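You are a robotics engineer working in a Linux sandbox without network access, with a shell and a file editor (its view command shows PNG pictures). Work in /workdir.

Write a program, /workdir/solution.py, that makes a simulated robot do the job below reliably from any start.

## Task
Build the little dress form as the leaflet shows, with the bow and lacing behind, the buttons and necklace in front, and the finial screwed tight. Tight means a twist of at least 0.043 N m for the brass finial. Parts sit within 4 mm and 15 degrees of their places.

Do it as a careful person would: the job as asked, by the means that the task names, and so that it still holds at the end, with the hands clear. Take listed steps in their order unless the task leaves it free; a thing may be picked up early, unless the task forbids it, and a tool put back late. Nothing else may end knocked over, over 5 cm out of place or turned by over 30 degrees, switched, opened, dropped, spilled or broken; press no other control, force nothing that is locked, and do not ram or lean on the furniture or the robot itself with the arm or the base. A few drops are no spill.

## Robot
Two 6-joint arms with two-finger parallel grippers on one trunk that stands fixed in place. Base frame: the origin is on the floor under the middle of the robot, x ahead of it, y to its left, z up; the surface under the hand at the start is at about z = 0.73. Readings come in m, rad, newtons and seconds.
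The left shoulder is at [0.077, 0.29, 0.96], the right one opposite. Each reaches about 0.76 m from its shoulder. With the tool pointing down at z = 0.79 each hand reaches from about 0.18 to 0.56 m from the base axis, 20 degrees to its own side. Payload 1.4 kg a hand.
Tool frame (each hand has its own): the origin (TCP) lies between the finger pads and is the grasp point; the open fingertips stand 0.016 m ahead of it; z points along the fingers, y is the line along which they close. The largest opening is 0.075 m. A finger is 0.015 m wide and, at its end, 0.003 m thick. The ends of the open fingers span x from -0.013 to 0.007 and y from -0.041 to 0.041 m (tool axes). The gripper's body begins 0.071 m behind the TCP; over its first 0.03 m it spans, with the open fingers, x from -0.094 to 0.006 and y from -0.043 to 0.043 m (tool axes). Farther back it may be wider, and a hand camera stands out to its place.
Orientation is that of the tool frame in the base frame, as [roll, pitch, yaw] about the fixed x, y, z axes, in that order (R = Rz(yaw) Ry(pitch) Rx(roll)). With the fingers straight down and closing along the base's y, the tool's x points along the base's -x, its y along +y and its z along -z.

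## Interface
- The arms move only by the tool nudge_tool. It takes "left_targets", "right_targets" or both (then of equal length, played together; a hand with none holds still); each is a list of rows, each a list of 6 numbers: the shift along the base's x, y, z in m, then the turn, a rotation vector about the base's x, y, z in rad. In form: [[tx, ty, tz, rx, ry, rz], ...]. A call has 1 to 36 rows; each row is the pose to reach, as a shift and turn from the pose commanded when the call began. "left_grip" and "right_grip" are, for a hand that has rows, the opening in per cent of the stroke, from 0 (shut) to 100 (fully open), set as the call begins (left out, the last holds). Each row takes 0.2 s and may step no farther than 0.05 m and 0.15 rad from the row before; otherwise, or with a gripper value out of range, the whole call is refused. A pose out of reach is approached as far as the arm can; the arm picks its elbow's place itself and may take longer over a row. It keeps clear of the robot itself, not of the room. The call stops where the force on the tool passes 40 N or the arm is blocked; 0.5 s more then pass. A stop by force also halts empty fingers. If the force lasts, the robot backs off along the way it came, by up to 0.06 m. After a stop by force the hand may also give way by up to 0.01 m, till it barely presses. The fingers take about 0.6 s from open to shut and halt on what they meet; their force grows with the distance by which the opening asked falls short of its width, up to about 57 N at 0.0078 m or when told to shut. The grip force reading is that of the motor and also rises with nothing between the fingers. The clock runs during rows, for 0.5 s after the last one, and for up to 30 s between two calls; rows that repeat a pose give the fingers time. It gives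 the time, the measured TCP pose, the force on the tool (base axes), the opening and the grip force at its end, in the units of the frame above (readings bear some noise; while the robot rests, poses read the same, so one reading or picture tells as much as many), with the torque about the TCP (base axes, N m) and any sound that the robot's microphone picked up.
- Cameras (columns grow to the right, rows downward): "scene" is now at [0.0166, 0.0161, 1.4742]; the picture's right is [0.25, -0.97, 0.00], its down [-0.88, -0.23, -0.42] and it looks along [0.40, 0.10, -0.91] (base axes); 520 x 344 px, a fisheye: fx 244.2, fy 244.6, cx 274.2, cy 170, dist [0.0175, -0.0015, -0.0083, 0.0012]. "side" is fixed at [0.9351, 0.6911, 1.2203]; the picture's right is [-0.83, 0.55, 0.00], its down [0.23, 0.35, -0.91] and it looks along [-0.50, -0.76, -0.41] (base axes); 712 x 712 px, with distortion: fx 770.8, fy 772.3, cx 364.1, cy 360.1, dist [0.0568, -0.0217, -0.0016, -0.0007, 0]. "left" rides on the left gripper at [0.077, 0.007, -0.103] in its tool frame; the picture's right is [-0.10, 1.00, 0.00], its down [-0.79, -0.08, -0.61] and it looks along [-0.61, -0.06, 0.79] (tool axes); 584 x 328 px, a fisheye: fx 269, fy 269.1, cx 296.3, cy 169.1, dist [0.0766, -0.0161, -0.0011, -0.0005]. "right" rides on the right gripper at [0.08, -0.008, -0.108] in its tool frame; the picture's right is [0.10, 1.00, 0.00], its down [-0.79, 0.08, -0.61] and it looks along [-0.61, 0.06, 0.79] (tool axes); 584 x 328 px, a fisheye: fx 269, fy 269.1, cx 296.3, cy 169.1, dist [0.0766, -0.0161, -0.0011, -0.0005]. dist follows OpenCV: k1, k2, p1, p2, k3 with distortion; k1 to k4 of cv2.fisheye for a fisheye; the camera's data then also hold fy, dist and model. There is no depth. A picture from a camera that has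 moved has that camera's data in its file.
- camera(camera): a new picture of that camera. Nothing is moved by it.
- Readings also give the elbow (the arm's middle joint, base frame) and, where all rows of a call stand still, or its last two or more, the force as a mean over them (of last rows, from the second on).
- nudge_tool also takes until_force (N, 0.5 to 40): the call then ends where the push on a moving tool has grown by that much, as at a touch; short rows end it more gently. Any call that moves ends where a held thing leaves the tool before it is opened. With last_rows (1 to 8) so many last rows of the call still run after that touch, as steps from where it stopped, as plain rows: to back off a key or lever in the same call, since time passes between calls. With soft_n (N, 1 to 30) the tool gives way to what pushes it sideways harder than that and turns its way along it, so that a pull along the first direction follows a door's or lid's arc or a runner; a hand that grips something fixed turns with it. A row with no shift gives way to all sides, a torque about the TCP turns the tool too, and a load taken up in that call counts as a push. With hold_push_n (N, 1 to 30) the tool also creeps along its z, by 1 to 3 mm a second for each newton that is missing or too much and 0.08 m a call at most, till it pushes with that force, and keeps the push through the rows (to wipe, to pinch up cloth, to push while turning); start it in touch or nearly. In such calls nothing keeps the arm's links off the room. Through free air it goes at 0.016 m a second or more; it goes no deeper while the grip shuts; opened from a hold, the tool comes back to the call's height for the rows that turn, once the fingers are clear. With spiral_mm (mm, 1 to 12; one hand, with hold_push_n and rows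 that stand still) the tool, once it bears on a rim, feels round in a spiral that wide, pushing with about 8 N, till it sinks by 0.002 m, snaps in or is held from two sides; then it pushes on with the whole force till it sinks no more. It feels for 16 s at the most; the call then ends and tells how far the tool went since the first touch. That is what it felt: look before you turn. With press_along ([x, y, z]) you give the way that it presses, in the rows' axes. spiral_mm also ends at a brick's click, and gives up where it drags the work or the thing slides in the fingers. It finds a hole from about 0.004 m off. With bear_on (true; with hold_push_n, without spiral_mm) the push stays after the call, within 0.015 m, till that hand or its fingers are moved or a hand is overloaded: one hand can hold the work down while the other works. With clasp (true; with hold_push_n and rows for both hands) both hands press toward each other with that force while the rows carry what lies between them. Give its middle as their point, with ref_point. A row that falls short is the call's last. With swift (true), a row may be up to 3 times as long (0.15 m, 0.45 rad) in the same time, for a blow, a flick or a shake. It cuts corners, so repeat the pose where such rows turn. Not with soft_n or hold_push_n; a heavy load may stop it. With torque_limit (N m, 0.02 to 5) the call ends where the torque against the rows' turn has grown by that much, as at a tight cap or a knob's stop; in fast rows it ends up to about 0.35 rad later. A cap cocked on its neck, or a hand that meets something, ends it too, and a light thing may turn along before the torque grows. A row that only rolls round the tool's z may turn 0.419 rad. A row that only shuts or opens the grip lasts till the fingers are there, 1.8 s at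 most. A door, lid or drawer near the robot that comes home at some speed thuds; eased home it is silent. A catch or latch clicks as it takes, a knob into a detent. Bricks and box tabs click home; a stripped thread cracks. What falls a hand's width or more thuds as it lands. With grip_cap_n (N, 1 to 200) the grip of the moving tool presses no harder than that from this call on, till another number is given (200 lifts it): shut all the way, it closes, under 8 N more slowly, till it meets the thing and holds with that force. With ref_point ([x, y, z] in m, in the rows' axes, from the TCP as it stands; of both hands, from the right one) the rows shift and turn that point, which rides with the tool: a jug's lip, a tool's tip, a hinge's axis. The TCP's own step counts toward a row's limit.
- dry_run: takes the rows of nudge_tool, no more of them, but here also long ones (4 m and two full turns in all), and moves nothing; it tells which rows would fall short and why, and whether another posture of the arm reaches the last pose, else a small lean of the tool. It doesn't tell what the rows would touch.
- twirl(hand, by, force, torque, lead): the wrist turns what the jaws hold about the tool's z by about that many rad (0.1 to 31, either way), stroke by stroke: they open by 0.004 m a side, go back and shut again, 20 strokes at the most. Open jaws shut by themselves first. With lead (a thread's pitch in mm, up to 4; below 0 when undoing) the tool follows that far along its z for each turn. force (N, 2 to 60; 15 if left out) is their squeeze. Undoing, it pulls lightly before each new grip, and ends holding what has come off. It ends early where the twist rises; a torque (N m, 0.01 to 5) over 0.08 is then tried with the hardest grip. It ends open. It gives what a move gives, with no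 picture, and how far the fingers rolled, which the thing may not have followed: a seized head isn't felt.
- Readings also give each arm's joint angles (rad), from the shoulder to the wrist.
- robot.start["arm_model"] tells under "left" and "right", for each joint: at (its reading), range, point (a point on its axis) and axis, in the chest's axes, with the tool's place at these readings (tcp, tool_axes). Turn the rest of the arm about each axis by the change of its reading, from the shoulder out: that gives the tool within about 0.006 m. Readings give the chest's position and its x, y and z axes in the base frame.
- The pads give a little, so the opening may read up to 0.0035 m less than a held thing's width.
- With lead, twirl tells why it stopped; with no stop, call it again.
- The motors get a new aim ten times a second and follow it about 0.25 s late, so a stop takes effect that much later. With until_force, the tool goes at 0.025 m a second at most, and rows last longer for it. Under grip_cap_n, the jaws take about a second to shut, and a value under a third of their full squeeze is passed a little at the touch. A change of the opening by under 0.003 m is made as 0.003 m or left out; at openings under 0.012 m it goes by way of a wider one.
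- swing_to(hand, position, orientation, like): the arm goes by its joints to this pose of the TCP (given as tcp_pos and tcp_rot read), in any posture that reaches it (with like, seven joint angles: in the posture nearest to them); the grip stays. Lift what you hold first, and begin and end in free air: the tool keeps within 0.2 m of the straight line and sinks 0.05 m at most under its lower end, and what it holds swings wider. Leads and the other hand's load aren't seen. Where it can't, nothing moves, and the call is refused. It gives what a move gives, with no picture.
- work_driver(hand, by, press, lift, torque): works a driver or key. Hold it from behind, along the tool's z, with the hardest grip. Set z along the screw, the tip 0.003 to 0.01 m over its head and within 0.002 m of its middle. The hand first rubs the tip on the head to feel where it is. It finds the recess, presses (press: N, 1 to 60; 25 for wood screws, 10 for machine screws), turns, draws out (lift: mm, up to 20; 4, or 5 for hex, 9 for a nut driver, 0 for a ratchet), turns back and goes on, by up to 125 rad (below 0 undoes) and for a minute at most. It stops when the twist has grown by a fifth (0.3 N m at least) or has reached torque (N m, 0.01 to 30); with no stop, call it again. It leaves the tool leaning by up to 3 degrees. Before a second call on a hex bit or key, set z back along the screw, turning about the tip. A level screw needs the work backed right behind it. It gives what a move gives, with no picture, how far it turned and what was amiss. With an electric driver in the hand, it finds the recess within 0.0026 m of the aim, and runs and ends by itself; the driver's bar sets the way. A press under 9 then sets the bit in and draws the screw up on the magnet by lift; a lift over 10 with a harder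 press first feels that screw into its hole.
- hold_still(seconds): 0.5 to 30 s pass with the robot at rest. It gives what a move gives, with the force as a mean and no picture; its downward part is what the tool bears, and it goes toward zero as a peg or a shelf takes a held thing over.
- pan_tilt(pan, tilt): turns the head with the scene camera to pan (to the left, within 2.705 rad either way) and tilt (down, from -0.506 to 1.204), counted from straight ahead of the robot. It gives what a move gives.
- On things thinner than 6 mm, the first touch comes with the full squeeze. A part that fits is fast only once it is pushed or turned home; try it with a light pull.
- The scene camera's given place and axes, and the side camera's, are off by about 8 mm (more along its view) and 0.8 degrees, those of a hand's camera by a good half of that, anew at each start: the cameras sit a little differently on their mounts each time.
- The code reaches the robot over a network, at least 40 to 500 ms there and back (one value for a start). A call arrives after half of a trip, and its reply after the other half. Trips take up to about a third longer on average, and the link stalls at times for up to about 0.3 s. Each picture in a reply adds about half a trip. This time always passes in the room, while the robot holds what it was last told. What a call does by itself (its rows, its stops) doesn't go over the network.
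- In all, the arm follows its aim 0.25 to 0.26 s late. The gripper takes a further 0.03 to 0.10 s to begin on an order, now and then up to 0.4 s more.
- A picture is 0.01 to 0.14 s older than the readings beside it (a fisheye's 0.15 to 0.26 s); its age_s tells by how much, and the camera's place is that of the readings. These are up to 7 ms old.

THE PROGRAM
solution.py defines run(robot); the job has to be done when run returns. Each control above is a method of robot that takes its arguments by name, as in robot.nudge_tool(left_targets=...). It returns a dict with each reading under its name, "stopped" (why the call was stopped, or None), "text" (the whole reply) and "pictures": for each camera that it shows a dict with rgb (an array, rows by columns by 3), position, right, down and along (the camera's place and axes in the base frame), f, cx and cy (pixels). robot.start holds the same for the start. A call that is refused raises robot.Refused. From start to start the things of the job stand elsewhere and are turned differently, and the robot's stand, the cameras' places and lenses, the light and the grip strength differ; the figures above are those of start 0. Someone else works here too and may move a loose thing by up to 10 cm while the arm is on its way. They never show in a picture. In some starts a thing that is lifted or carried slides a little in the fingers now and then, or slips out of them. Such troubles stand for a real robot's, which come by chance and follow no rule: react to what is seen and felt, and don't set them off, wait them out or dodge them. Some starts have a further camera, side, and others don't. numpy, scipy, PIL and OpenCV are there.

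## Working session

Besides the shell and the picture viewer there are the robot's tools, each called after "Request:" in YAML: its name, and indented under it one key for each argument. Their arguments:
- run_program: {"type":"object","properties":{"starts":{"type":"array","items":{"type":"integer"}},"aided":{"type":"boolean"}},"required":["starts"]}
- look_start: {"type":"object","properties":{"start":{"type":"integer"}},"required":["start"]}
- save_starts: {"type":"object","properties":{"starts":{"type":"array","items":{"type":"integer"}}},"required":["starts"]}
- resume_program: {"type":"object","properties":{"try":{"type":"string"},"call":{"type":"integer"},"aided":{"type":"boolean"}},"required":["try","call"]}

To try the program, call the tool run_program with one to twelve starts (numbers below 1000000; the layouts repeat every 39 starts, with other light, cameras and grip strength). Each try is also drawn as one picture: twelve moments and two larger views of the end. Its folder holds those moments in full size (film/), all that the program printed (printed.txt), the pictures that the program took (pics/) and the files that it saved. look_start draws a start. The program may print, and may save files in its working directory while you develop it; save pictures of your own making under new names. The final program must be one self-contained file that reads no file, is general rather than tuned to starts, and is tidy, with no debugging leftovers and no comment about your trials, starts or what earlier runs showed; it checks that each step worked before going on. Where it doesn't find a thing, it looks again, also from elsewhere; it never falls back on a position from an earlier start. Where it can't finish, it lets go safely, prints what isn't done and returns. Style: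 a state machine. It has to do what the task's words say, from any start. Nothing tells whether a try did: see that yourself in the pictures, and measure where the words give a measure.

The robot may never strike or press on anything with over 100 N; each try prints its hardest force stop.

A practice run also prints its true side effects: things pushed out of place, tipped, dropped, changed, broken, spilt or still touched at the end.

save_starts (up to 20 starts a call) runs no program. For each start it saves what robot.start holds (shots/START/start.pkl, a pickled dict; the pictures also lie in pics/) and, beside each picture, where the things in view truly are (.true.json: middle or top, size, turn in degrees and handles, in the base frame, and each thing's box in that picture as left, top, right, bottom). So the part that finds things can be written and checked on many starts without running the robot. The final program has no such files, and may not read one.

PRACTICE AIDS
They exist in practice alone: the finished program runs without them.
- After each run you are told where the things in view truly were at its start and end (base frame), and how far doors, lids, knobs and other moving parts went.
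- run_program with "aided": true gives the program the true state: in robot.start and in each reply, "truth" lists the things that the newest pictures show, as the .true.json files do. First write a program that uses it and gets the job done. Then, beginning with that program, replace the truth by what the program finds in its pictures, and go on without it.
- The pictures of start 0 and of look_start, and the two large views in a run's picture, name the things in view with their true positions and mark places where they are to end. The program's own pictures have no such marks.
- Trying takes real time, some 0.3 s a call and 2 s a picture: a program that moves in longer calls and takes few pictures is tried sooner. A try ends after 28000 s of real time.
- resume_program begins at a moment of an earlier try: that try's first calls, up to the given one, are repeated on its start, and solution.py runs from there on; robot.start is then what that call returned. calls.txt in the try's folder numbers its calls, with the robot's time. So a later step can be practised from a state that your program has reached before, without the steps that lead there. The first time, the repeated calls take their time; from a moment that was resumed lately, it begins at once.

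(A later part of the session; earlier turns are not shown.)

```bash
cd /workdir; cat src/50_*
```

```text
# ---------------------------------------------------------------------------------------
# Pictures, and how their edges correct the belief.
# ---------------------------------------------------------------------------------------

class Lens:
    """A fisheye lens."""

    def __init__(self, picture):
        self.focal = np.array([picture["f"], picture["fy"]])
        self.centre = np.array([picture["cx"], picture["cy"]])
        self.size = np.array(picture["rgb"].shape[1::-1])
        self.bend = np.r_[picture["dist"][::-1], 1.0]

    def pixels(self, points):
        aside = np.hypot(points[..., 0], points[..., 1]) + 1e-9
        angle = np.minimum(np.arctan2(aside, points[..., 2]), 1.4)
        scale = angle * np.polyval(self.bend, angle**2) / aside
        return points[..., :2] * scale[..., None] * self.focal + self.centre

    def rays(self, pixels):
        flat = (pixels - self.centre) / self.focal
        angle = bent = length(flat) + 1e-9
        for _ in range(8):
            angle = bent / np.polyval(self.bend, np.minimum(angle, 1.4) ** 2)
        return np.concatenate([flat * (np.sin(angle) / bent)[..., None], np.cos(angle)[..., None]], -1)

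    def shows(self, pixels, border=4):
        inside = ((pixels > border) & (pixels < self.size - 1 - border)).all(-1)
        return inside & (length(pixels - self.centre) < 1.08 * self.focal[0] - border)


def sample(image, pixels, method=cv2.INTER_LINEAR):
    """An image's values at pixels of any leading shape."""
    flat = pixels.reshape(-1, 2).astype(np.float32)
    padded = np.resize(flat, (len(flat) // 512 + 1, 512, 2))
    values = cv2.remap(image, padded, None, method, borderMode=cv2.BORDER_REPLICATE)
    return values.reshape((-1,) + image.shape[2:])[:len(flat)].reshape(pixels.shape[:-1] + image.shape[2:])


def hand_outline(width):
    """Corners (tool frame) of the convex pieces of a hand that its own camera sees."""
    root = [(6, 0, -70), (6, 26, -70), (6, 26, -52), (-2, 26, -39), (-60, 0, -45)]
    pieces = [MM * np.array([(8, y, z) for y in (-58, 0, 58) for z in (-66, -100)])]
    for side, (pad, back) in FINGER_EDGES.items():
        for piece in (pad + back[:3], pad[2:] + back[2:] + root):
            pieces.append((MM * np.array(piece) + (0, width / 2, 0)) * (1, side, 1))
    return pieces


class View:
    """One picture, with the arms' readings at that time."""

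    def __init__(self, source, picture, postures):
        self.hand = source if source in SIDE else None
        self.camera = source + " camera"
        self.image, self.lens = picture["rgb"].astype(np.float32), Lens(picture)
        self.postures = dict(postures)
        self.frame = self.covered = self.balls = None

    def aim(self, belief):
        """Works out where the camera was and what the robot itself hides."""
        self.frame = belief.place(self.camera)
        self.covered = np.zeros(self.image.shape[:2], np.uint8)
        if self.hand:
            to_camera = invert(belief.value[self.camera])
            for piece in hand_outline(self.postures[self.hand].width):
                corners = self.lens.pixels(carry(to_camera, piece))
                cv2.fillConvexPoly(self.covered, cv2.convexHull(corners.round().astype(np.int32)), 1)
            self.covered = cv2.dilate(self.covered, np.ones((7, 7), np.uint8))
        self.balls = np.vstack([placed_balls(belief, hand) for hand in SIDE if hand != self.hand])

    def pixels(self, points):
        return self.lens.pixels(carry(invert(self.frame), points))

    def shows(self, pixels):
        return self.lens.shows(pixels) & (sample(self.covered, pixels, cv2.INTER_NEAREST) == 0)

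    def sees(self, points):
        """Which points are in the picture and not behind the robot."""
        free, eye = self.shows(self.pixels(points)), self.frame[:3, 3]
        free[free] = ~behind_balls(points[free], eye, self.balls) & ~behind_chest(points[free], eye)
        return free


def placed_balls(belief, hand):
    centres, radii = arm_balls(SIDE[hand], belief.joints(hand), hand_balls(belief.posture[hand].width))
    return np.c_[centres + belief.arm_shift(hand), radii]


def behind_balls(points, eye, balls):
    rays, centres = points - eye, balls[:, :3] - eye
    along = unit(rays) @ centres.T
    aside = dot(centres, centres) - along**2
    return ((aside < (balls[:, 3] + 2 * MM) ** 2) & (along > 0) & (along < length(rays)[:, None])).any(1)


CHEST_MIDDLE, CHEST_HALF = np.array([0.035, 0.0, 0.825]), np.array([0.125, 0.43, 0.032])


def behind_chest(points, eye):
    ends = (CHEST_MIDDLE + np.outer([-1, 1], CHEST_HALF + 0.01) - eye)[:, None] / (points - eye + 1e-9)
    enter, leave = ends.min(0).max(-1), ends.max(0).min(-1)
    return (enter < leave) & (enter < 1) & (leave > 0)


class Trace:
    """A thing's visible contour in a view, and the edges found across it."""

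    def __init__(self, view, belief, name, frame=None):
        self.name, self.own = name, name == view.hand
        self.frame = belief.place(name) if frame is None else frame
        shape = finger_shape(view.postures[name].width) if self.own else SHAPES[name]
        eye = view.frame[:3, 3]
        own_eye = carry(invert(self.frame), eye)
        contour = shape.contour(own_eye)
        points = carry(self.frame, contour.points)
        scale = view.lens.focal[0] / length(points - eye)
        shown = np.diff(np.floor(np.cumsum(contour.spacing * scale / 2.5)), prepend=-1) > 0
        self.whole = shown.sum()
        if not self.own:
            shown[shown] = view.sees(points[shown])
        if shape.rows is not None and shown.any():
            shown[shown] = ~shape.hides(contour.points[shown], own_eye)
        self.index = np.flatnonzero(shown)
        self.points, self.kind, self.scale = points[shown], contour.kind[shown], scale[shown]
        self.normals = contour.normals[shown] @ self.frame[:3, :3].T
        self.pixels = view.pixels(self.points)
        along = view.pixels(self.points + 1e-4 * np.cross(self.normals, unit(eye - self.points)))
        outward = (view.pixels(self.points + 1e-4 * self.normals) - self.pixels) / 1e-4
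        self.across = unit(along - self.pixels)[:, ::-1] * (1, -1)
        gain = dot(self.across, outward)
        self.across *= np.sign(gain)[:, None]
        push = self.normals * abs(gain)[:, None]
        self.slopes = np.c_[push, np.cross(self.points - self.frame[:3, 3], push), self.kind == OUTLINE]
        self.offsets = self.strength = self.motion = None

    def __len__(self):
        return len(self.points)

    def keep(self, chosen):
        for field in ("index", "points", "kind", "scale", "normals", "pixels", "across", "slopes"):
            setattr(self, field, getattr(self, field)[chosen])

    def drop_hidden(self, view, frames):
        for name, frame in frames.items():
            if name != self.name and len(self):
                back = invert(frame)
                self.keep(~SHAPES[name].hides(carry(back, self.points), carry(back, view.frame[:3, 3])))

    def link(self, belief, camera_motion):
        """Notes how the thing moves before the camera with each number of the belief."""
        self.motion = belief.motion(self.name) - camera_motion
        self.motion[:3] -= skew(self.frame[:3, 3]) @ self.motion[3:]

    def spread(self, cov):
        """By how many pixels the contour may be off."""
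        slopes = self.slopes[:, :6]
        return np.sqrt(dot(slopes @ (self.motion @ cov @ self.motion.T), slopes).mean())

    def measure(self, view, reach):
        """Finds the four strongest edges across each point, within reach pixels."""
        half = np.maximum(WIRE_RADIUS * self.scale, 1.0)
        extra = 3 + (min(half.max(), 8) if WIRE in self.kind else 0)
        steps = np.arange(-round(2 * (reach + extra)), round(2 * (reach + extra)) + 1) / 2
        line = self.pixels[:, None] + steps[:, None] * self.across[:, None]
        aside = self.across[:, None, ::-1] * (1, -1)
        colours = sum(sample(view.image, line + k * aside, cv2.INTER_CUBIC) for k in (-1, 0, 1)).clip(0) / 3
        response = rim_response(colours, reach) if RIM in self.kind else edge_response(colours)
        if self.name == "finial":
            response[self.kind == OUTLINE] = brass_response(colours[self.kind == OUTLINE])
        if WIRE in self.kind:
            wires = self.kind == WIRE
            response[wires] = wire_response(colours[wires], half[wires])
        peaks = (response > np.roll(response, 1, 1)) & (response >= np.roll(response, -1, 1))
        peaks = np.where(peaks & (abs(steps) <= reach) & (self.own | view.shows(line)), response, 0)
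        best, row = np.argsort(-peaks, 1)[:, :4].clip(1, len(steps) - 2), np.arange(len(self))[:, None]
        before, top, after = (response[row, best + k] for k in (-1, 0, 1))
        between = (before - after) / (2 * np.minimum(before - 2 * top + after, -1e-9))
        self.offsets = steps[best] + between.clip(-0.5, 0.5) / 2
        self.strength = peaks[row, best].clip(0, 1) ** 2

    def match(self, step, sigma):
        """Each point's offset to its edge and how well it matches, after a step of the belief."""
        return match(self.offsets, self.strength, self.slopes[:, :6] @ (self.motion @ step), sigma)

    def evidence(self, step, sigma):
        """Information matrix and vector on the belief, allowing for faults of the shape."""
        offsets, weights = self.match(step, sigma)
        weights = weights * np.where(self.kind == CREASE, 0.4, 1) / (0.7 * sigma) ** 2
        matrix, vector = self.slopes.T @ (self.slopes * weights[:, None]), self.slopes.T @ (weights * offsets)
        blur = 0.1 * MM + 0.12 / self.scale.mean()
        turn = blur / max(length(self.points - self.frame[:3, 3]).mean(), 0.02)
        soften = np.linalg.inv(np.eye(7) + matrix * np.r_[[blur] * 3, [turn] * 3, 0.35] ** 2)
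        return self.motion.T @ (soften @ matrix)[:6, :6] @ self.motion, self.motion.T @ (soften @ vector)[:6]

    def support(self, step):
        """The share of the outline that lies on edges of the picture."""
        firm = self.kind != CREASE
        return self.match(step, 0.8)[1][firm].sum() / 0.87 / max(firm.sum(), 1)

    def closeness(self, step):
        """A stricter measure than support, to tell like shapes and poses apart."""
        misses = self.offsets - (self.slopes[:, :6] @ (self.motion @ step))[:, None]
        return (self.strength * np.exp(-0.5 * (misses / 0.6) ** 2)).max(1).mean()


def smooth(profiles, sigma, order=0):
    return ndimage.gaussian_filter1d(profiles, sigma, axis=1, order=order, mode="nearest")


def edge_response(colours):
    """Contrast along colour profiles with two samples a pixel; 1 is a clear edge."""
    light = (colours / 255) ** 1.9
    return 9 * length(smooth(light, 1.5, 1)) / (smooth(light.mean(-1), 6) + 0.012)


def rim_response(colours, reach):
    """Like edge_response, but only for a step from the teal baize out to the wooden rim."""
    logs, red = np.log(colours + 12), (colours[..., 0] / 255) ** 1.65
    warming = 20 * smooth(logs[..., 0] - logs[..., 1:].mean(-1), 2, 1)
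    brightening = 8 * smooth(red, 1.5, 1) / (smooth(red, 6) + 0.01)
    if reach > 5:
        return np.minimum(2 * warming, 2 * smooth(brightening, 1.5))
    return brightening * (smooth(warming, 3) > 0.2)


def hues(colours):
    """How much warmer than green, and how much yellower than blue, colours are."""
    return -np.diff(np.log(colours + 15), axis=-1)


def brass_response(colours):
    """Like edge_response, but for a step out of brass, which highlights and shadows don't make."""
    return 20 * length((-smooth(hues(colours), 2, 1)).clip(0))


def wire_response(colours, half):
    """How much each place looks like the middle of a brass wire that is 2 * half pixels wide."""
    yellow = (colours[..., 0] - 0.9 * colours[..., 2]) / (smooth(colours.mean(-1), 8) + 15)
    slope = smooth(yellow, 1.5, 1)
    places, half = np.arange(slope.shape[1]), np.round(2 * half[:, None]).astype(int)
    rise, fall = (np.take_along_axis(slope, (places + way * half).clip(0, places[-1]), 1) for way in (-1, 1))
    return 25 * np.sqrt(rise.clip(0) * (-fall).clip(0))


def match(offsets, strength, expected, sigma):
    """Picks, softly, among each point's edges those near where they are expected."""
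    liking = strength * np.exp(-0.5 * ((offsets - expected[..., None]) / sigma) ** 2)
    total = liking.sum(-1)
    return (liking * offsets).sum(-1) / (total + 1e-12), total / (total + 0.15)


def best_start(traces, cov, widths):
    """The step of the belief that fits best, out of many fits from random beginnings."""
    stride = 1 + sum(map(len, traces)) // 350
    slopes = np.vstack([trace.slopes[:, :6] @ trace.motion for trace in traces])[::stride]
    offsets = np.vstack([trace.offsets for trace in traces])[::stride]
    strength = np.vstack([trace.strength for trace in traces])[::stride]
    variances, axes = np.linalg.eigh(cov)
    root = axes * np.sqrt(variances.clip(0))
    basis = root @ np.linalg.svd(slopes @ root, full_matrices=False)[2][:10].T
    effect = slopes @ basis
    tries = np.random.default_rng(0).normal(size=(48, basis.shape[1])) * np.linspace(0, 1.5, 48)[:, None]
    for width in widths:
        found, weights = match(offsets, strength, tries @ effect.T, width)
        weighted = effect.T * weights[:, None] * stride / (2 * width) ** 2
        tries = np.linalg.solve(np.eye(basis.shape[1]) + weighted @ effect, weighted @ found[..., None])[..., 0]
    fit = match(offsets, strength, tries @ effect.T, widths[-1])[1].sum(1) * stride
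    return basis @ tries[np.argmax(0.5 * fit - 0.5 * dot(tries, tries))]


Sighting = namedtuple("Sighting", "support closeness points share")
SUPPORT_NEEDED = 0.5


def traces_of(belief, view, names):
    view.aim(belief)
    frames, camera_motion = {name: belief.place(name) for name in belief.parts()}, belief.motion(view.camera)
    traces = [Trace(view, belief, name) for name in names]
    for trace in traces:
        trace.drop_hidden(view, frames)
        trace.link(belief, camera_motion)
    return [trace for trace in traces if len(trace) >= 8]


def fit_edges(belief, view, names):
    """One Kalman update by the edges of some things.  Those that don't show are left out."""
    before, prior = belief.copy(), belief.cov
    cov, moved, seen = prior, np.zeros(len(prior)), {}

    def solve(traces, step, width):
        matrix, vector = np.zeros_like(prior), np.zeros(len(prior))
        for trace in traces:
            more_matrix, more_vector = trace.evidence(step, width)
            matrix, vector = matrix + more_matrix, vector + more_vector
        weight = np.eye(len(prior)) + prior @ matrix
        return np.linalg.solve(weight, prior @ vector - moved), weight

    for rounds_left in (3, 2, 1, 0):
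        traces = traces_of(belief, view, names)
        if not traces:
            break
        spreads = [trace.spread(cov) for trace in traces]
        for trace, spread in zip(traces, spreads):
            trace.measure(view, min(3.5 * spread + 2.5, 70))
        spread, step = max(spreads), np.zeros(len(prior))
        width = max(spread / 7, 0.7)
        if spread > 1.2:
            step = best_start(traces, cov, np.geomspace(max(0.6 * spread, width), width, 6))
        for factor in (1.5, 1.2, 1.0):
            step, weight = solve(traces, step, factor * width)
        last = rounds_left == 0 or (rounds_left < 3 and spread < 1.5)
        if last:
            seen = {t.name: Sighting(t.support(step), t.closeness(step), len(t), len(t) / t.whole) for t in traces}
            traces = [trace for trace in traces if seen[trace.name].support > SUPPORT_NEEDED]
            if not traces:
                break
            step, weight = solve(traces, step, width)
        belief.correct(step)
        moved, cov = moved + step, np.linalg.solve(weight, prior)
        if last:
            belief.cov = (cov + cov.T) / 2
            return seen
    belief.restore(before)
    return seen


def mean_support(seen):
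    points = sum(sighting.points for sighting in seen.values())
    return sum(sighting.support * sighting.points for sighting in seen.values()) / max(points, 1)


def track(belief, view, skip=()):
    """Corrects the belief by a view.  Returns how well each thing was seen where it should be.

    The hand's own fingers come first, then the board with all that is known to stand on it,
    which tells where the camera is, and then each thing whose place is in doubt.
    """
    for hand, posture in view.postures.items():
        belief.move_arm(hand, posture)
    seen = {}
    if view.hand and view.postures[view.hand].width > 0.025:
        seen |= fit_edges(belief, view, [view.hand])
    families, board_motion = {}, belief.motion("board")
    firm = ["board"]
    for trace in traces_of(belief, view, [name for name in belief.parts() if name not in skip]):
        trace.link(belief, board_motion)
        root = belief.root(trace.name)
        if belief.parent[root] == "board" and trace.spread(belief.cov) < 2:
            firm.append(trace.name)
        else:
            families.setdefault(root, []).append(trace.name)
    shaken = belief.copy()
    found = fit_edges(belief, view, firm)
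    if view.hand and found and mean_support(found) < 0.6:
        shaken.shake_arm(view.hand, 5)
        again = fit_edges(shaken, view, firm)
        if mean_support(again) > max(mean_support(found) + 0.15, 0.6):
            belief.restore(shaken)
            found = again
    for names in families.values():
        found |= fit_edges(belief, view, names)
    view.aim(belief)
    return seen | found
```

```bash
cd /workdir; cat src/55_* src/75_*
```

```text
# ---------------------------------------------------------------------------------------
# Finding the board and the parts where nothing is known of their places.
# ---------------------------------------------------------------------------------------

def find_board(belief, view):
    """Sets the board on the most teal rectangle of the head's picture; tells if that fits."""
    cell, half = 0.006, 125
    x, y = np.meshgrid(*[np.arange(-half, half + 1) * cell] * 2)
    middle = np.array([0.45, 0.0, BOARD_TOP])
    points = np.stack([x, y, 0 * x], -1).reshape(-1, 3) + middle
    view.aim(belief)
    logs = np.log(sample(view.image, view.pixels(points)) + 10)
    teal = np.clip((logs[:, 1] - logs[:, 0] + 0.04) / 0.1, -1, 1) * view.sees(points)
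    teal = teal.reshape(x.shape).astype(np.float32)
    size, best = tuple(int(2 * h / cell) | 1 for h in BAIZE_HALF), (0.0, None)
    for yaw in np.arange(-180, 0, 1.5) * DEG:
        turn = spin(yaw)[:2, :2]
        warp = np.c_[turn, half - turn @ (half, half)]
        turned = cv2.warpAffine(teal, warp, teal.shape, flags=cv2.INTER_LINEAR | cv2.WARP_INVERSE_MAP)
        _, score, _, spot = cv2.minMaxLoc(cv2.blur(turned, size, borderType=cv2.BORDER_CONSTANT))
        if score > best[0]:
            best = score, shift(middle + np.r_[turn @ (np.array(spot) - half) * cell, 0]) @ spin(yaw)
    if best[0] < 0.1:
        return False
    belief.put("board", best[1], sigmas(20, 0.5, 0.03, 2.5))
    return mean_support(fit_edges(belief, view, ["board"])) > SUPPORT_NEEDED


def calibrate(belief, views):
    """Corrects the belief by the board in some views, in the order that fits them best."""
    best, best_support = None, 0.0
    random = np.random.default_rng(0)
    for attempt in range(8):
        trial = belief.copy()
        for index in random.permutation(len(views)):
            track(trial, views[index])
        support = np.mean([mean_support(fit_edges(at(trial, view), view, ["board"])) for view in views])
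        if support > best_support:
            best, best_support = trial, support
        if attempt >= 2 and best_support > 0.85:
            break
    if best:
        belief.restore(at(best, views[-1]))
    return best_support


def at(belief, view):
    """A copy of the belief with the arms as they were in a view."""
    twin = belief.copy()
    for hand, posture in view.postures.items():
        twin.move_arm(hand, posture)
    return twin


TILE = np.stack(grid(*[np.arange(-20, 21, 2) * MM] * 2), -1)
Rest = namedtuple("Rest", "frame sigma")
Guess = namedtuple("Guess", "score name frame sigma")


def rests_of(name, tumbled):
    """Ways for a part to rest on a level top, with its middle over the origin."""
    steps = {"neck": 1, "finial": 1, "foot": 3, "column": 3}.get(name, 5 if name in CAGES else 6)
    span = np.pi if name in FACED else np.pi / 2
    rests = [Rest(spin(yaw), sigmas(3, 0.3, 0.2, 0 if steps == 1 else 12))
             for yaw in np.arange(steps) * span / steps]
    if name == "finial":
        lying = shift(RADIUS[name] * UP) @ spin(np.pi / 2, (0, 1, 0)) @ shift(-HEIGHT[name] / 2 * UP)
        rests += [Rest(spin(yaw) @ lying, sigmas(3, 1, 4, 12)) for yaw in np.arange(12) * np.pi / 6]
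    return rests


def rests_at(name, spot, tumbled):
    """The poses, in the board's frame, that a part may have near a spot."""
    level, beyond, rests = rests_of(name, tumbled), abs(spot) - BOARD_HALF, []
    if beyond.max() < 0.01:
        rests += level
    if beyond.max() > -0.005:
        rests += [Rest(shift(-BOARD_THICKNESS * UP) @ frame, sigma) for frame, sigma in level]
    if -0.012 < beyond.max() < RADIUS[name] + 0.005 and RADIUS[name] > 0.015:
        outward = np.r_[np.sign(spot) * (beyond == beyond.max()), 0]
        tipped = shift(-3 * MM * UP) @ spin(BOARD_THICKNESS / RADIUS[name], np.cross(UP, outward))
        rests += [Rest(tipped @ frame, sigmas(3, 2, 5, 12)) for frame, _ in level if lean_of(frame) < 0.1]
    return [Rest(shift(np.r_[spot, 0]) @ frame, sigma) for frame, sigma in rests]


def edge_charts(view, by_hue):
    """For eight directions, how much each pixel looks like an edge across that direction."""
    image = cv2.GaussianBlur(view.image, (0, 0), 0.7)
    image = hues(image) if by_hue else (image / 255) ** 1.9
    dx, dy = (cv2.Sobel(image, -1, *order, scale=1 / 8) for order in ((1, 0), (0, 1)))
    level = 0.45 if by_hue else cv2.GaussianBlur(image.mean(-1), (0, 0), 3) + 0.012
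    size = np.sqrt(dot(dx, dx) + dot(dy, dy)) / level
    angle = np.arctan2(2 * dot(dx, dy), dot(dx, dx) - dot(dy, dy)) / 2
    shown = view.shows(np.stack(np.meshgrid(*map(np.arange, view.lens.size)), -1))
    charts = []
    for direction in np.arange(8) * np.pi / 8:
        chart = (np.minimum(4 * size, 1) ** 2 * np.cos(angle - direction) ** 10).astype(np.float32)
        chart = cv2.GaussianBlur(cv2.dilate(chart, np.ones((3, 3), np.uint8)), (0, 0), 1.0)
        charts.append(np.where(shown, chart, 0.35))
    return np.array(charts, np.float16)


class Search:
    """Looks for missing parts in some views: by blobs, then by outlines, then by full fits."""

    def __init__(self, belief, views):
        self.belief, self.views, self.board = belief, views, belief.place("board")
        for view in views:
            own = at(belief, view)
            fit_edges(own, view, ["board"])
            view.aim(own)
            view.frame = self.board @ invert(own.place("board")) @ view.frame
        self.charts = {}
        self.cells = np.stack(np.meshgrid(np.arange(-0.54, 0.54, 2 * MM), np.arange(-0.23, 0.17, 2 * MM)), -1)
        self.points = carry(self.board, np.dstack([self.cells, np.full(self.cells.shape[:2], 0.008)]))
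        self.busy = self.busy_map()

    def busy_map(self):
        """Where the views show edges both along and across the board, which its rim doesn't."""
        total, weights = 0.0, 10.0
        for view in self.views:
            logs = np.log(sample(cv2.GaussianBlur(view.image, (0, 0), 0.8), view.pixels(self.points)) + 15)
            shown = view.sees(self.points.reshape(-1, 3)).reshape(logs.shape[:2])
            shown = ndimage.minimum_filter(shown, 5)
            changes = [ndimage.maximum_filter(shown * length(np.roll(logs, 2, axis) - np.roll(logs, -2, axis)), 5)
                       for axis in (0, 1)]
            weight = shown / length(self.points - view.frame[:3, 3]) ** 4
            total, weights = total + weight * np.minimum(np.min(changes, 0) / 0.5, 1), weights + weight
        return total / weights

    def blobs(self, name):
        """Spots that are busy all over the size of a part and not taken by another."""
        busy = self.busy.copy()
        for other in self.belief.parts():
            busy[part_gap(other, self.belief.place(other), self.points) < 4 * MM] = 0
        busy, spots = cv2.GaussianBlur(busy, (0, 0), 0.55 * RADIUS[name] / (2 * MM)), []
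        while len(spots) < (8 if RADIUS[name] > 0.04 else 18) and busy.max() > 0.35:
            spots.append(self.cells[np.unravel_index(busy.argmax(), busy.shape)])
            busy[length(self.cells - spots[-1]) < max(0.025, 0.8 * RADIUS[name])] = 0
        return spots

    def best_views(self, name, spot, count):
        """The numbers of the views that would show a part at a spot best."""
        points = np.vstack([np.eye(3), -np.eye(3)]) * (RADIUS[name], RADIUS[name], 0.018)
        points = carry(self.board, points + np.r_[spot, 0.018])
        worth = np.array([view.sees(points).mean() ** 3 / length(view.frame[:3, 3] - points[0]) ** 2
                          for view in self.views])
        return [i for i in np.argsort(-worth)[:count] if worth[i] > max(0.2 * worth.max(), 2.0)]

    def outline_scores(self, name, frame, number):
        """How well a part's outline lies on the edges of a view, for each shift within a tile."""
        view, frame = self.views[number], self.board @ frame
        contour = SHAPES[name].contour(carry(invert(frame), view.frame[:3, 3]))
        along = np.cumsum(contour.spacing * (contour.kind != CREASE))
        chosen = np.searchsorted(along, (np.arange(60) + 0.5) / 60 * along[-1])
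        points, normals = carry(frame, contour.points[chosen]), contour.normals[chosen] @ frame[:3, :3].T
        onward = np.cross(normals, unit(view.frame[:3, 3] - points))
        pixels = view.pixels(points + MM * np.array(np.broadcast_arrays(0.0, *self.board[:3, :2].T, onward)))
        slopes = (pixels[1:] - pixels[0]) / MM
        direction = np.round(np.arctan2(slopes[2, :, 0], -slopes[2, :, 1]) * 8 / np.pi).astype(int) % 8
        moved = pixels[0] + (TILE @ slopes[:2].reshape(2, -1)).reshape(-1, 60, 2) + 0.5
        column, row = moved.clip(0, view.lens.size - 1).astype(int).transpose(2, 0, 1)
        key = number, name == "finial"
        if key not in self.charts:
            self.charts[key] = edge_charts(view, key[1])
        return self.charts[key][direction, row, column].mean(1, np.float32)

    def is_taken(self, name, frame):
        """Whether a part in this pose would reach into one that has been found."""
        middle = carry(self.board @ frame, HEIGHT[name] / 2 * UP)
        return any(part_gap(other, self.belief.place(other), middle) < min(0.5 * RADIUS[name], 0.012)
                   for other in self.belief.parts())

    def guesses(self, name, tumbled):
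        """The few poses in which a part's outline fits best."""
        found, chosen, most = [], [], 8 if name == "finial" or tumbled else 3
        for spot in self.blobs(name):
            numbers = self.best_views(name, spot, 3)
            for frame, sigma in rests_at(name, spot, tumbled) if numbers else ():
                scores = np.mean([self.outline_scores(name, frame, number) for number in numbers], 0)
                found.append(Guess(scores.max(), name, shift(np.r_[TILE[scores.argmax()], 0]) @ frame, sigma))
        found.sort(key=lambda guess: -guess.score)
        for guess in found:
            near = sum(length(guess.frame[:2, 3] - other.frame[:2, 3]) < 0.025 for other in chosen)
            if (len(chosen) < 2 * most and near < most and guess.score > 0.85 * found[0].score
                    and not self.is_taken(name, guess.frame)):
                chosen.append(guess)
        if name in FACED:
            chosen += [guess._replace(frame=guess.frame @ spin(np.pi)) for guess in chosen]
        return chosen

    def checked(self, guess):
        """The guess after a fit to the edges, scored by how closely they bear it out."""
        trial, name = self.belief.copy(), guess.name
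        trial.put(name, guess.frame, guess.sigma, "board")
        views = [copy.copy(self.views[i]) for i in self.best_views(name, guess.frame[:2, 3], 4)]
        for view in views:
            trial = at(trial, view)
            fit_edges(trial, view, [name])
        trial.put(name, trial.value[name], sigmas(0.3, 0.1, 0.1, 0.5), "board")
        seen = [sighting for view in views for sighting in fit_edges(at(trial, view), view, [name]).values()]
        score = sum(s.closeness * s.points for s in seen) / (sum(s.points for s in seen) + 5)
        return guess._replace(score=score, frame=trial.value[name])

    def find(self, tumbled=False):
        """Puts those of the missing parts that it finds into the belief, the large ones first."""
        self.log = []
        for group in (CAGES, ["foot"], FACED, ["column", "neck"], ["finial"]):
            guesses = [self.checked(guess) for name in group if name not in self.belief.value
                       for guess in self.guesses(name, tumbled)]
            self.log += guesses
            for score, name, frame, sigma in sorted(guesses, key=lambda guess: -guess.score):
                if score > 0.3 and name not in self.belief.value and not self.is_taken(name, frame):
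                    self.belief.put(name, frame, sigma / 2, "board")


# ---------------------------------------------------------------------------------------
# Where to look from.
# ---------------------------------------------------------------------------------------

def work_top(belief, cell, rim=0.04):
    """Points on the board and round it that the robot's chest doesn't cover."""
    x, y = grid(*[np.arange(-half - rim, half + rim, cell) for half in BOARD_HALF])
    points = carry(belief.place("board"), np.c_[x, y, 0 * x][y < LEAFLET_FOOT[0]])
    return points[box_gap(points[:, :2], CHEST_MIDDLE[:2], CHEST_HALF[:2]) > 0.01]


def sight(belief, blank, tools, points):
    """How sharply the camera at each tool pose sees each point: 1 from 0.25 m, 0 if not at all."""
    frames = tools @ belief.value[blank.camera]
    rays = frames[:, None, :3, 3] - points
    shown = blank.shows(blank.lens.pixels(carry(invert(frames), points)))
    return shown * np.minimum(0.25 / length(rays), 1.3) ** 2, unit(rays)


def survey_views(belief, blanks, points, count, seed=0):
    """Hands and joint angles from which the points are seen well, each of them several times."""
    random, options = np.random.default_rng(seed), {}
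    for hand, blank in blanks.items():
        bearing, reach, z, swing, tilt = random.uniform(
            (-1.3, 0.18, 0.88, -1.3, -0.35), (1.3, 0.6, 1.0, 1.3, 0.8), (1500, 5)).T
        tools = (shift(arm_base(SIDE[hand]) * (1, 1, 0)) @ spin(bearing) @ shift(np.c_[reach, 0 * z, z])
                 @ tool_turn(swing, tilt))
        q, gaps = Room(belief, hand, STROKE, other=False).fits(tools, 0.2)
        sharpness, rays = sight(belief, blank, tools[gaps > 0.05], points)
        options[hand] = q[gaps > 0.05], sharpness * np.clip(2.5 * rays[..., 2] - 0.9, 0, 1)
    seen, chosen = np.zeros(len(points)), []
    for hand in (list(blanks) * count)[:count]:
        q, worth = options[hand]
        gains = (np.exp(-seen / 1.2) - np.exp(-(seen + worth) / 1.2)).sum(1)
        for earlier_hand, earlier in chosen:
            if earlier_hand == hand:
                gains *= np.minimum(length(q - earlier) / 0.9, 1)
        if gains.any():
            chosen.append((hand, q[np.argmax(gains)]))
            seen += worth[np.argmax(gains)]
    return sorted(chosen, key=lambda view: (view[0], view[1][0]))
```

```bash
cd /workdir; cat src/60_* src/70_*; cat dev/util.py dev/x_survey.py dev/logged.py dev/build.sh dev/t_find.py dev/both.sh
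```

```text
# ---------------------------------------------------------------------------------------
# The room, as far as a moving hand has to keep clear of it, and paths through it.
# ---------------------------------------------------------------------------------------

LEAFLET_HALF, LEAFLET_FOOT, LEAFLET_TOP = 0.28, np.array([0.17, -0.009]), np.array([0.3, 0.26])
PART_TOP = 0.047
CLOSE_WORK = 4 * MM
TRAVEL_GAP = 14 * MM
JOINT_REACH = np.array([0.45, 0.45, 0.45, 0.3, 0.22, 0.12])


def distance_chart(shape):
    """The distance from a part, by height (from -0.1 m) and radius, in cells of half a mm."""
    z, r = np.mgrid[-200:300, :340] * 0.5 * MM
    radius = np.interp(z, shape.rows[:, 0], shape.rows[:, 1:3].max(1) + abs(shape.rows[:, 3]) / 2)
    points = shape.edges[:, :3]
    corners = np.c_[length(points[:, :2]), points[:, 2]][points[:, 2] <= shape.body_height]
    filled = ((r <= radius) & (z >= 0) & (z <= shape.rows[-1, 0])).astype(np.uint8)
    if WIRE in shape.edges[:, 12]:
        hull = cv2.convexHull((np.vstack([corners, corners * (0, 1)]) / (0.5 * MM) + (0, 200)).astype(np.int32))
        cv2.fillConvexPoly(filled, hull, 1)
    outside, inside = (ndimage.distance_transform_edt(mask) for mask in (1 - filled, filled))
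    return ((outside - inside) * 0.5 * MM).astype(np.float32)


def part_balls(name):
    """Balls that fill a part, in its own frame."""
    height, radius = HEIGHT[name], RADIUS[name]
    size = min(radius, height / 2) + 2 * MM
    ring = radius - size + 3 * MM
    angle = np.linspace(0, 2 * np.pi, 1 + int(2 * np.pi * ring / size), endpoint=False)
    levels = [height / 2] if 2 * size > height else [size - 3 * MM, height - size + 3 * MM]
    return np.array([(r * np.cos(a), r * np.sin(a), z, size) for z in levels
                     for r, a in [(0, 0)] + [(ring, a) for a in angle if ring > 4 * MM]])


CHARTS = {name: distance_chart(SHAPES[name]) for name in ORDER}
PART_BALLS = {name: part_balls(name) for name in ORDER}


def box_gap(points, middle, half):
    beyond = abs(points - middle) - half
    return length(beyond.clip(0)) + beyond.max(-1).clip(None, 0)


def part_gap(name, frame, points):
    local = carry(invert(frame), points)
    return sample(CHARTS[name], np.stack([length(local[..., :2]), local[..., 2] + 0.1], -1) / (0.5 * MM))


def ball_gap(points, balls):
    squares = dot(points, points)[..., None] - 2 * points @ balls[:, :3].T + dot(balls[:, :3], balls[:, :3])
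    return (np.sqrt(squares.clip(0)) - balls[:, 3]).min(-1)


class Room:
    """The obstacles of one arm.

    Its fingers and its load may come CLOSE_WORK nearer to the board and to the parts named in
    close.  As long as a part is missing, all that could hold it counts as an obstacle.
    """

    def __init__(self, belief, hand, width=None, load=None, close=(), without=(), other=True):
        self.belief, self.hand, self.close = belief, hand, close
        self.to_board = invert(belief.place("board"))
        self.width = belief.posture[hand].width if width is None else width
        self.riders = hand_balls(self.width)
        held = belief.held(hand)
        if load is None and held and held not in without:
            load = held, belief.value[held]
        if load:
            balls = PART_BALLS[load[0]]
            self.riders = np.vstack([self.riders, np.c_[carry(load[1], balls[:, :3]), balls[:, 3]]])
        self.frames = {name: belief.place(name) for name in belief.parts()
                       if name != held and name not in without}
        self.floor = 0.0 if len(belief.parts()) == len(ORDER) else PART_TOP
        self.balls = placed_balls(belief, OTHER[hand]) if other else None

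    def gaps(self, q):
        """How far the arm is from the nearest obstacle, for any stack of joint angles."""
        centres, radii = arm_balls(SIDE[self.hand], q, self.riders)
        centres = centres + self.belief.arm_shift(self.hand)
        allowed = np.zeros(len(radii))
        allowed[:2 * len(FINGER_BALLS)] = CLOSE_WORK
        allowed[2 * len(FINGER_BALLS) + len(HAND_BALLS):len(self.riders)] = 3 * CLOSE_WORK
        local = carry(self.to_board, centres)
        half = np.r_[BOARD_HALF, BOARD_THICKNESS]
        ground = np.minimum(local[..., 2] + BOARD_THICKNESS, box_gap(local, -BOARD_THICKNESS * UP, half))
        face = unit(LEAFLET_TOP - LEAFLET_FOOT)[::-1] * (-1, 1)
        leaflet = np.max([(local[..., 1:] - LEAFLET_FOOT) @ face, abs(local[..., 0]) - LEAFLET_HALF,
                          local[..., 2] - LEAFLET_TOP[1]], 0)
        gaps = [ground - self.floor + allowed, leaflet, box_gap(centres, CHEST_MIDDLE, CHEST_HALF),
                length(centres[..., :2]) - 0.09]
        if self.balls is not None:
            gaps.append(ball_gap(centres, self.balls) - 0.015)
        for name, frame in self.frames.items():
            gaps.append(part_gap(name, frame, centres) + (allowed if name in self.close else 0))
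        return (np.min(gaps, 0) - radii).min(-1)

    def fits(self, tools, joint_margin=0.08):
        """The joint angles for each tool pose, and its gap to the obstacles (-1 out of reach)."""
        q = self.belief.solve(self.hand, tools)
        gaps, reached = np.full(q.shape[:-1], -1.0), joint_room(q) > joint_margin
        if reached.any():
            gaps[reached] = np.concatenate([self.gaps(part) for part in np.array_split(
                q[reached], 1 + reached.sum() // 300)])
        return q, gaps

    def path(self, goal, margin=TRAVEL_GAP):
        """Joint angles at close steps on a short free way to the goal, or None."""
        start = self.belief.joints(self.hand)
        ends = np.array([start, goal])
        end_gaps = self.gaps(ends)

        def free(q):
            away = length((q[:, None] - ends) * JOINT_REACH)
            return self.gaps(q) > np.minimum((end_gaps - 1 * MM + 0.1 * away).min(-1), margin)

        nodes = np.vstack([ends, self._waypoints(ends)])
        nodes = nodes[np.r_[True, True, free(nodes[2:])]]
        costs = length((nodes[:, None] - nodes) * JOINT_REACH) + 0.02
        checked = set()
        for _ in range(400):
            before = csgraph.dijkstra(costs, indices=1, return_predecessors=True)[1]
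            route = [0]
            while route[-1] > 1 or len(route) == 1:
                route.append(before[route[-1]])
            if route[-1] < 0:
                break
            for a, b in zip(route, route[1:]):
                if (a, b) not in checked and not free(joint_line(nodes[a], nodes[b], 0.012)).all():
                    costs[a, b] = costs[b, a] = 0
                    break
                checked.add((a, b))
            else:
                legs = [joint_line(nodes[a], nodes[b], 0.004) for a, b in zip(route, route[1:])]
                return np.vstack([start] + legs)
        return None

    def _waypoints(self, ends):
        tools = shift(self.belief.arm_shift(self.hand)) @ forward(SIDE[self.hand], ends).tool
        raised = [shift(rise * UP) @ tools @ shift(-back * UP)
                  for rise, back in ((0.03, 0), (0.07, 0), (0.03, 0.05), (0.1, 0.06), (0, 0.1))]
        random = np.random.default_rng(0)
        between = ends[0] + random.random((90, 1)) * (ends[1] - ends[0])
        between += random.random((90, 1)) * (0.35 * random.normal(size=(90, 6)) - [0, 0.55, 0.1, -0.2, 0, 0])
        nodes = np.vstack([self.belief.solve(self.hand, np.concatenate(raised)), between])
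        return nodes[joint_room(nodes) > 0.1]


def joint_line(start, end, step):
    count = 1 + int(length((end - start) * JOINT_REACH) / step)
    return start + np.arange(1, count + 1)[:, None] / count * (end - start)


def tool_line(start, end, step=2 * MM):
    """Poses at close steps from one to the other, the first left out."""
    change = gap(start, end)
    count = 1 + int(max(length(change[:3]), 0.15 * length(change[3:])) / step)
    return nudged(start, np.arange(1, count + 1)[:, None] / count * change)


# ---------------------------------------------------------------------------------------
# The robot's controls, in terms of true poses.
# ---------------------------------------------------------------------------------------

class Setback(Exception):
    """A step didn't come out as it should."""


ROWS_A_CALL = 36
PARKED = {hand: inverse(side, shift([0.22, 0.4 * side, 1.02]) @ tool_turn(0.35 * side, 0.2))
          for hand, side in SIDE.items()}


def paced(side, path, speeds):
    """The rows of a path whose steps may be taken at these speeds (m a row), eased in and out."""
    tools = forward(side, path).tool
    marks = carry(tools, np.array([(0, 0, 0.016), (0.09, 0, -0.11), (-0.06, 0, -0.17)]))
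    went, turned = length(np.diff(marks, axis=0)).max(-1), length(gap(tools[:-1], tools[1:])[:, 3:])
    along = np.cumsum(went) - went / 2
    ends = np.minimum(along, went.sum() - along)
    speeds = np.minimum(speeds, np.sqrt(0.02 * (ends + MM)))
    speeds = np.sqrt(np.min(speeds**2 + 0.02 * abs(along[:, None] - along), 1))
    time = np.r_[0, np.cumsum(np.maximum(went / speeds, turned / 0.13) + 1e-9)]
    ticks = np.linspace(0, time[-1], 2 + int(time[-1]))[1:]
    return np.stack([np.interp(ticks, time, angles) for angles in path.T], -1)


def sense_after(sense, steps):
    """On which side of their play the joints lie after each of some steps."""
    senses = []
    for step in steps:
        sense = np.clip(sense + step / 0.004, -1, 1)
        senses.append(sense)
    return np.array(senses)


class Rig:
    def __init__(self, robot):
        self.robot, self.belief, self.reading = robot, Belief(), robot.start
        self.aims, self.blank = {}, {}
        for hand, side in SIDE.items():
            posture = Posture(self.angles(hand), np.zeros(6), self.width(hand))
            self.belief.move_arm(hand, posture)
            self.aims[hand] = forward(side, posture.q).tool

    def angles(self, hand):
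        return np.array(self.reading[f"{hand}_joint angles"])[JOINTS_READ]

    def width(self, hand):
        return self.reading[f"{hand}_width"]

    def picture(self, source):
        picture = self.robot.camera(camera=source)["pictures"][source]
        if source not in SIDE:
            axes = np.stack([picture[key] for key in ("right", "down", "along")], -1)
            self.belief.put("scene camera", pose(rot(rotvec(axes)), picture["position"]),
                            sigmas(8, 12, 0.8, 0.8))
        return View(source, picture, self.belief.posture)

    def look(self, hand, skip=()):
        """Takes a picture and corrects the belief by it."""
        view = self.picture(hand)
        view.seen = track(self.belief, view, skip)
        return view

    def command(self, hand, tools, opening=None, trail=None):
        """One call that takes the tool, as the robot reckons it, through some poses."""
        orders = {f"{hand}_targets": gap(self.aims[hand], tools).tolist()}
        if opening is not None:
            orders[f"{hand}_grip"] = float(np.clip(100 * opening / STROKE, 0, 100))
        try:
            self.reading = self.robot.nudge_tool(**orders)
        except self.robot.Refused as refusal:
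            raise Setback(f"a move was refused: {refusal}") from refusal
        for each, before in list(self.belief.posture.items()):
            q = self.angles(each)
            steps = [q - before.q]
            if each == hand and trail is not None and len(trail) > 3 and not self.reading["stopped"]:
                steps = np.diff(np.vstack([before.q, trail]), axis=0) + (q - trail[-1]) / len(trail)
            self.belief.move_arm(each, Posture(q, sense_after(before.sense, steps)[-1], self.width(each)))
        self.aims[hand] = tools[-1]
        if self.reading["stopped"]:
            self.aims[hand] = forward(SIDE[hand], self.angles(hand)).tool
            raise Setback(f"the {hand} arm stopped: {self.reading['stopped']}")

    def follow(self, hand, path, speeds, opening=None, rest=1):
        """Moves an arm along true joint angles, from where it is, and lets it come to rest."""
        side, now = SIDE[hand], self.belief.posture[hand]
        rows = paced(side, path, np.broadcast_to(speeds, len(path))[1:])
        senses = sense_after(now.sense, np.diff(np.vstack([path[0], rows]), axis=0))
        read = rows - self.belief.joint_error(hand, rows, senses, abs(rows - path[0]))
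        read = np.vstack([read] + [read[-1:]] * rest)
        for part in np.array_split(read, -(-len(read) // ROWS_A_CALL)):
            self.command(hand, forward(side, part).tool, opening, part)

    def travel(self, hand, goal, opening=None, margin=TRAVEL_GAP):
        """Takes an arm to these joint angles on a free way, with the other one out of it."""
        width = max(self.width(hand), opening or 0)
        room = Room(self.belief, hand, width)
        path = room.path(goal, margin) if room.gaps(goal) > 0 else None
        if path is None and not self.is_parked(OTHER[hand]):
            self.park(OTHER[hand], make_way=False)
            room = Room(self.belief, hand, width)
            path = room.path(goal, margin)
        if path is None:
            raise Setback(f"the {hand} arm has no free way")
        self.follow(hand, path, np.clip(0.9 * room.gaps(path), 0.008, 0.045), opening)
        now = forward(SIDE[hand], self.angles(hand)).tool
        self.aims[hand] = nudged(self.aims[hand], 0.5 * gap(self.aims[hand], now))

    def glide(self, hand, *tools, speed=0.008, opening=None, rest=1):
        """Moves the tool in straight lines through some true poses."""
        corners = [self.belief.place(hand), *tools]
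        line = np.concatenate([tool_line(a, b) for a, b in zip(corners, corners[1:])])
        path = np.vstack([self.belief.joints(hand), self.belief.solve(hand, line)])
        if not np.all(joint_room(path) > -0.05):
            raise Setback(f"the {hand} arm can't reach")
        self.follow(hand, path, speed, opening, rest)

    def grip(self, hand, opening):
        self.command(hand, self.aims[hand][None], opening)

    def is_parked(self, hand):
        return abs(self.belief.joints(hand) - PARKED[hand]).max() < 0.15

    def park(self, hand, make_way=True):
        if self.is_parked(hand):
            return
        if make_way or Room(self.belief, hand).path(PARKED[hand]) is not None:
            self.travel(hand, PARKED[hand])


import sys; sys.path.insert(0,'/workdir')
import core
from core import *
import pickle, time
from mont import mont
np.set_printoptions(precision=2,suppress=True,linewidth=190)
TN={'cast foot':'foot','turned column':'column','large skirt hoop':'large hoop','middle skirt hoop':'middle hoop','small skirt hoop':'small hoop','hip block':'hip','corset block':'corset','bust block':'bust','neck piece':'neck','brass finial':'finial','teal project board':'board'}
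OFF={'hip':-.005,'corset':.0026,'bust':.0033}
def tpose(t):
    n=TN[t['name']];y=np.radians(t['yaw']);o=OFF.get(n,0)
    if n=='board': return pose(rot(UP*y),[*t['centre'][:2],.739])
    if n=='finial' and t['tilt']>60:
        R=rot(UP*y)@rot([0,np.pi/2,0]);return pose(R,np.array(t['centre'])-R[:,2]*.011)
    return pose(rot(UP*y),[t['centre'][0]-o*np.sin(y),t['centre'][1]+o*np.cos(y),t['foot_top_z'][0]])
def readlog(path):
    L=[]
    with open(path,'rb') as f:
        while True:
            try: x=pickle.load(f)
            except EOFError: break
            if isinstance(x,list): L+=x
            else: L.append(x)
    return L
def old_views(run):
    """views of the hand cameras in an old log, with the truth at that time"""
    L=readlog(f'/workdir/runs/{run}/log.pkl');post={};T={};out=[]
    for name,k,r in L:
        if 't' in r:
            for h in SIDE:
                q=np.array(r[h+'_joint angles'])[JOINTS_READ]
                sense=np.clip(post[h].sense+(q-post[h].q)/.004,-1,1) if h in post else np.zeros(6)
                post[h]=Posture(q,sense,r[h+'_width'])
        now=set()
        for t in r.get('truth',[]):
            if t['name'] in TN: T[TN[t['name']]]=t;now.add(TN[t['name']])
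        if name=='camera' and k['camera'] in SIDE:
            v=View(k['camera'],r['pictures'][k['camera']],post);v.truth=dict(T);v.now=now;v.tag=r.get('tag','');out.append(v)
    return out
def dots(im,uv,col,s):
    for u in uv:
        if np.all(np.abs(u)<5000): cv2.circle(im,tuple(int(round(((a+.5)*s-.5)*8)) for a in u),int(5+s),col,-1,cv2.LINE_AA,3)
def overlay(b,v,s=1.5,names=None,mask=False,gamma=.7):
    im=cv2.resize((255*(v.image[:,:,::-1]/255.)**gamma).astype(np.uint8),None,fx=s,fy=s,interpolation=cv2.INTER_CUBIC)
    v.aim(b);fr={n:b.place(n) for n in b.parts()}
    if mask:
        m=cv2.resize(v.covered,im.shape[1::-1]);im[cv2.morphologyEx(m,cv2.MORPH_GRADIENT,np.ones((2,2),np.uint8))>0]=(255,0,255)
    for n in names or ['board',v.hand]+b.parts():
        if n is None: continue
        t=Trace(v,b,n);t.drop_hidden(v,fr)
        if len(t)<3: continue
        t.link(b,b.motion(v.camera));t.measure(v,3);w=t.match(np.zeros(len(b.cov)),.8)[1]
        dots(im,t.pixels[w>.5],(0,255,0),s);dots(im,t.pixels[w<=.5],(0,0,255),s)
    return im
def brief(seen): return ' '.join(f'{n[:3]}:{s.support:.2f}/{s.points}' for n,s in seen.items())
def err(A,B): return gap(A,B)*np.r_[[1000]*3,[57.3]*3]
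class Fake:
    def __init__(s,st): s.start=st
    def camera(s,camera): return s.start
class End(BaseException): pass
class Replay:
    class Refused(Exception): pass
    def __init__(s,run): s.L=readlog(f'/workdir/runs/{run}/log.pkl');s.start=s.L[0][2];s.i=0;s.truth={};s.off=0;s._t(s.start)
    def _t(s,r):
        for t in r.get('truth',[]) or []: s.truth[TN.get(t['name'],t['name'])]=t
    def __getattr__(s,name):
        def call(**k):
            s.i+=1
            if s.i>=len(s.L): raise End('log ends')
            n,kk,r=s.L[s.i]
            if n!=name or k.get('camera')!=kk.get('camera'): raise End(f'diverged at {s.i}: {name} {k.get("camera")} vs {n} {kk.get("camera")}')
            s._t(r);return r
        return call
def survey_of(run):
    """belief after the head pictures, hand views and truth of a survey log"""
    L=readlog(f'/workdir/runs/{run}/log.pkl');f=Fake(L[0][2]);rig=Rig(f);b=rig.belief;V=[];T={}
    for name,k,r in L:
        for t in r.get('truth',[]) or []: T.setdefault(TN.get(t['name'],t['name']),t)
        if 't' in r:
            rig.reading=r
            for h in SIDE:
                q=rig.angles(h);b.move_arm(h,Posture(q,sense_after(b.posture[h].sense,[q-b.posture[h].q])[-1],rig.width(h)))
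        if name=='camera':
            f.start=r;v=rig.picture(k['camera'])
            if v.hand: V.append(v)
            elif not V: find_board(b,v)
            if len(V)==10: break
    return b,V,T
import glob,os
SURVEYS=sorted(os.path.basename(p) for p in glob.glob('/workdir/runs/02[34]_*'))
def crop(b,v,point,half=40,s=4,names=(),gamma=.8):
    """enlarged crop round a world point, with the outlines of some things"""
    v.aim(b);u=v.pixels(point);M=np.array([[s,0,(half-u[0])*s],[0,s,(half-u[1])*s]])
    im=cv2.warpAffine((255*(v.image[:,:,::-1]/255.)**gamma).astype(np.uint8),M,(2*half*s,)*2,flags=cv2.INTER_CUBIC)
    fr={n:b.place(n) for n in b.parts()}
    for n in names:
        if n not in b.value: continue
        t=Trace(v,b,n);t.drop_hidden(v,fr)
        if len(t)<3: continue
        t.link(b,b.motion(v.camera));t.measure(v,3);w=t.match(np.zeros(len(b.cov)),.8)[1]
        for p,ww in zip(t.pixels,w): cv2.circle(im,tuple(np.round((M@np.r_[p,1])*8).astype(int)),9,(0,255,0) if ww>.5 else (0,0,255),-1,cv2.LINE_AA,3)
    return im
def run(robot):
    robot=Logged(robot);rig=Rig(robot);b=rig.belief
    robot.pan_tilt(pan=-0.15,tilt=1.0)
    find_board(b,rig.picture('scene'))
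    for h in SIDE:
        rig.park(h);rig.grip(h,STROKE)
    print(find_board(b,rig.picture('scene')),b.doubt('board')*1000)
    blanks={h:View(h,robot.start['pictures'][h],b.posture) for h in SIDE}
    for v in blanks.values(): v.aim(b)
    views=[]
    for h,q in survey_views(b,blanks,work_top(b,.03),10):
        rig.park(OTHER[h]);rig.travel(h,q,margin=.03);views.append(rig.picture(h))
    print('support',calibrate(b,views),b.value['left'][:6]*57.3,b.value['right'][:6]*57.3)

import pickle as _pickle, time as _time, traceback as _traceback
np.set_printoptions(precision=1,suppress=True,linewidth=190)
class Logged:
    def __init__(s,robot):
        s._r=robot;s.start=robot.start;s.Refused=robot.Refused;s._f=open('log.pkl','wb');s.n=0;s.truth={};s._put('start',{},robot.start)
    def _put(s,name,k,r):
        _pickle.dump((name,k,r),s._f);s._f.flush();s.last=r
        for t in r.get('truth',[]) or []: s.truth[t['name']]=t
    def __getattr__(s,name):
        def call(**k):
            r=getattr(s._r,name)(**k);s.n+=1;s._put(name,k,r);return r
        return call
#!/bin/bash
# build.sh [tail ...]: core.py from src; with tails also a logging solution.py
cd /workdir; cat src/*.py > core.py
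if [ $# -gt 0 ]; then (cd dev; cat ../core.py logged.py "$@") > solution.py; fi
from util import *
def terr(b,n,T):
    Bt=tpose(T['board']);A=invert(Bt)@tpose(T[n]);X=b.value[n];e=err(A,X)
    per=360 if n in FACED else 90
    if n=='finial':
        c=invert(Bt)@shift(np.array(T[n]['centre']));m=carry(X,.011*UP)
        return f"{length(m[:2]-c[:2,3])*1000:.1f}mm lean{lean_of(X)*57.3:.0f}/{T[n]['tilt']:.0f} dy{wrap(np.arctan2(X[1,2],X[0,2])-np.radians(T[n]['yaw']-T['board']['yaw']))*57.3:.0f}"
    return f"{length(e[:2]):.1f}mm {wrap(np.degrees(yaw_of(X)-yaw_of(A)),per) if n!='neck' else 0:.0f}d"+(f" lean{lean_of(X)*57.3:.0f}/{T[n]['tilt']:.0f}" if T[n]['tilt']>1 or lean_of(X)>.03 else '')
if __name__=='__main__':
  for run in sys.argv[1:] or SURVEYS:
    b,V,T=survey_of(run);t0=time.time();calibrate(b,V);t1=time.time();S=Search(b,V);t2=time.time();log=[]
    S.find();log=S.log
    t3=time.time();print(run,f'{t1-t0:.1f} {t2-t1:.1f} {t3-t2:.1f}')
    found={n:b.value[n] for n in b.parts()}
    for v in V: track(b,v)
    o=[]
    for n in ORDER:
        G=[g for g in log if g.name==n]
        if n not in b.value: o.append(f'{n} MISSING {max([g.score for g in G]+[0]):.2f}');continue
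        far=[g.score for g in G if length(g.frame[:2,3]-found[n][:2,3])>.02];flip=[g.score for g in G if length(g.frame[:2,3]-found[n][:2,3])<.02 and length(gap(g.frame,found[n])[3:])>1.6 and n in FACED+('finial',)]
        o.append(f"{n[:3]} {max(g.score for g in G if g.frame is found[n]):.2f}"+(f"/o{max(far):.2f}" if far else '')+(f"/f{max(flip):.2f}" if flip else '')+' '+terr(b,n,T))
    print('    ',' | '.join(o))
#!/bin/bash
# both.sh script run1 run2 ... : two processes
export OMP_NUM_THREADS=1 OPENBLAS_NUM_THREADS=1; s=$1; shift; a=("$@"); n=$(( (${#a[@]}+1)/2 ))
python $s "${a[@]:0:$n}" > /tmp/o1 2>&1 & python $s "${a[@]:$n}" > /tmp/o2 2>&1; wait; cat /tmp/o1 /tmp/o2
```

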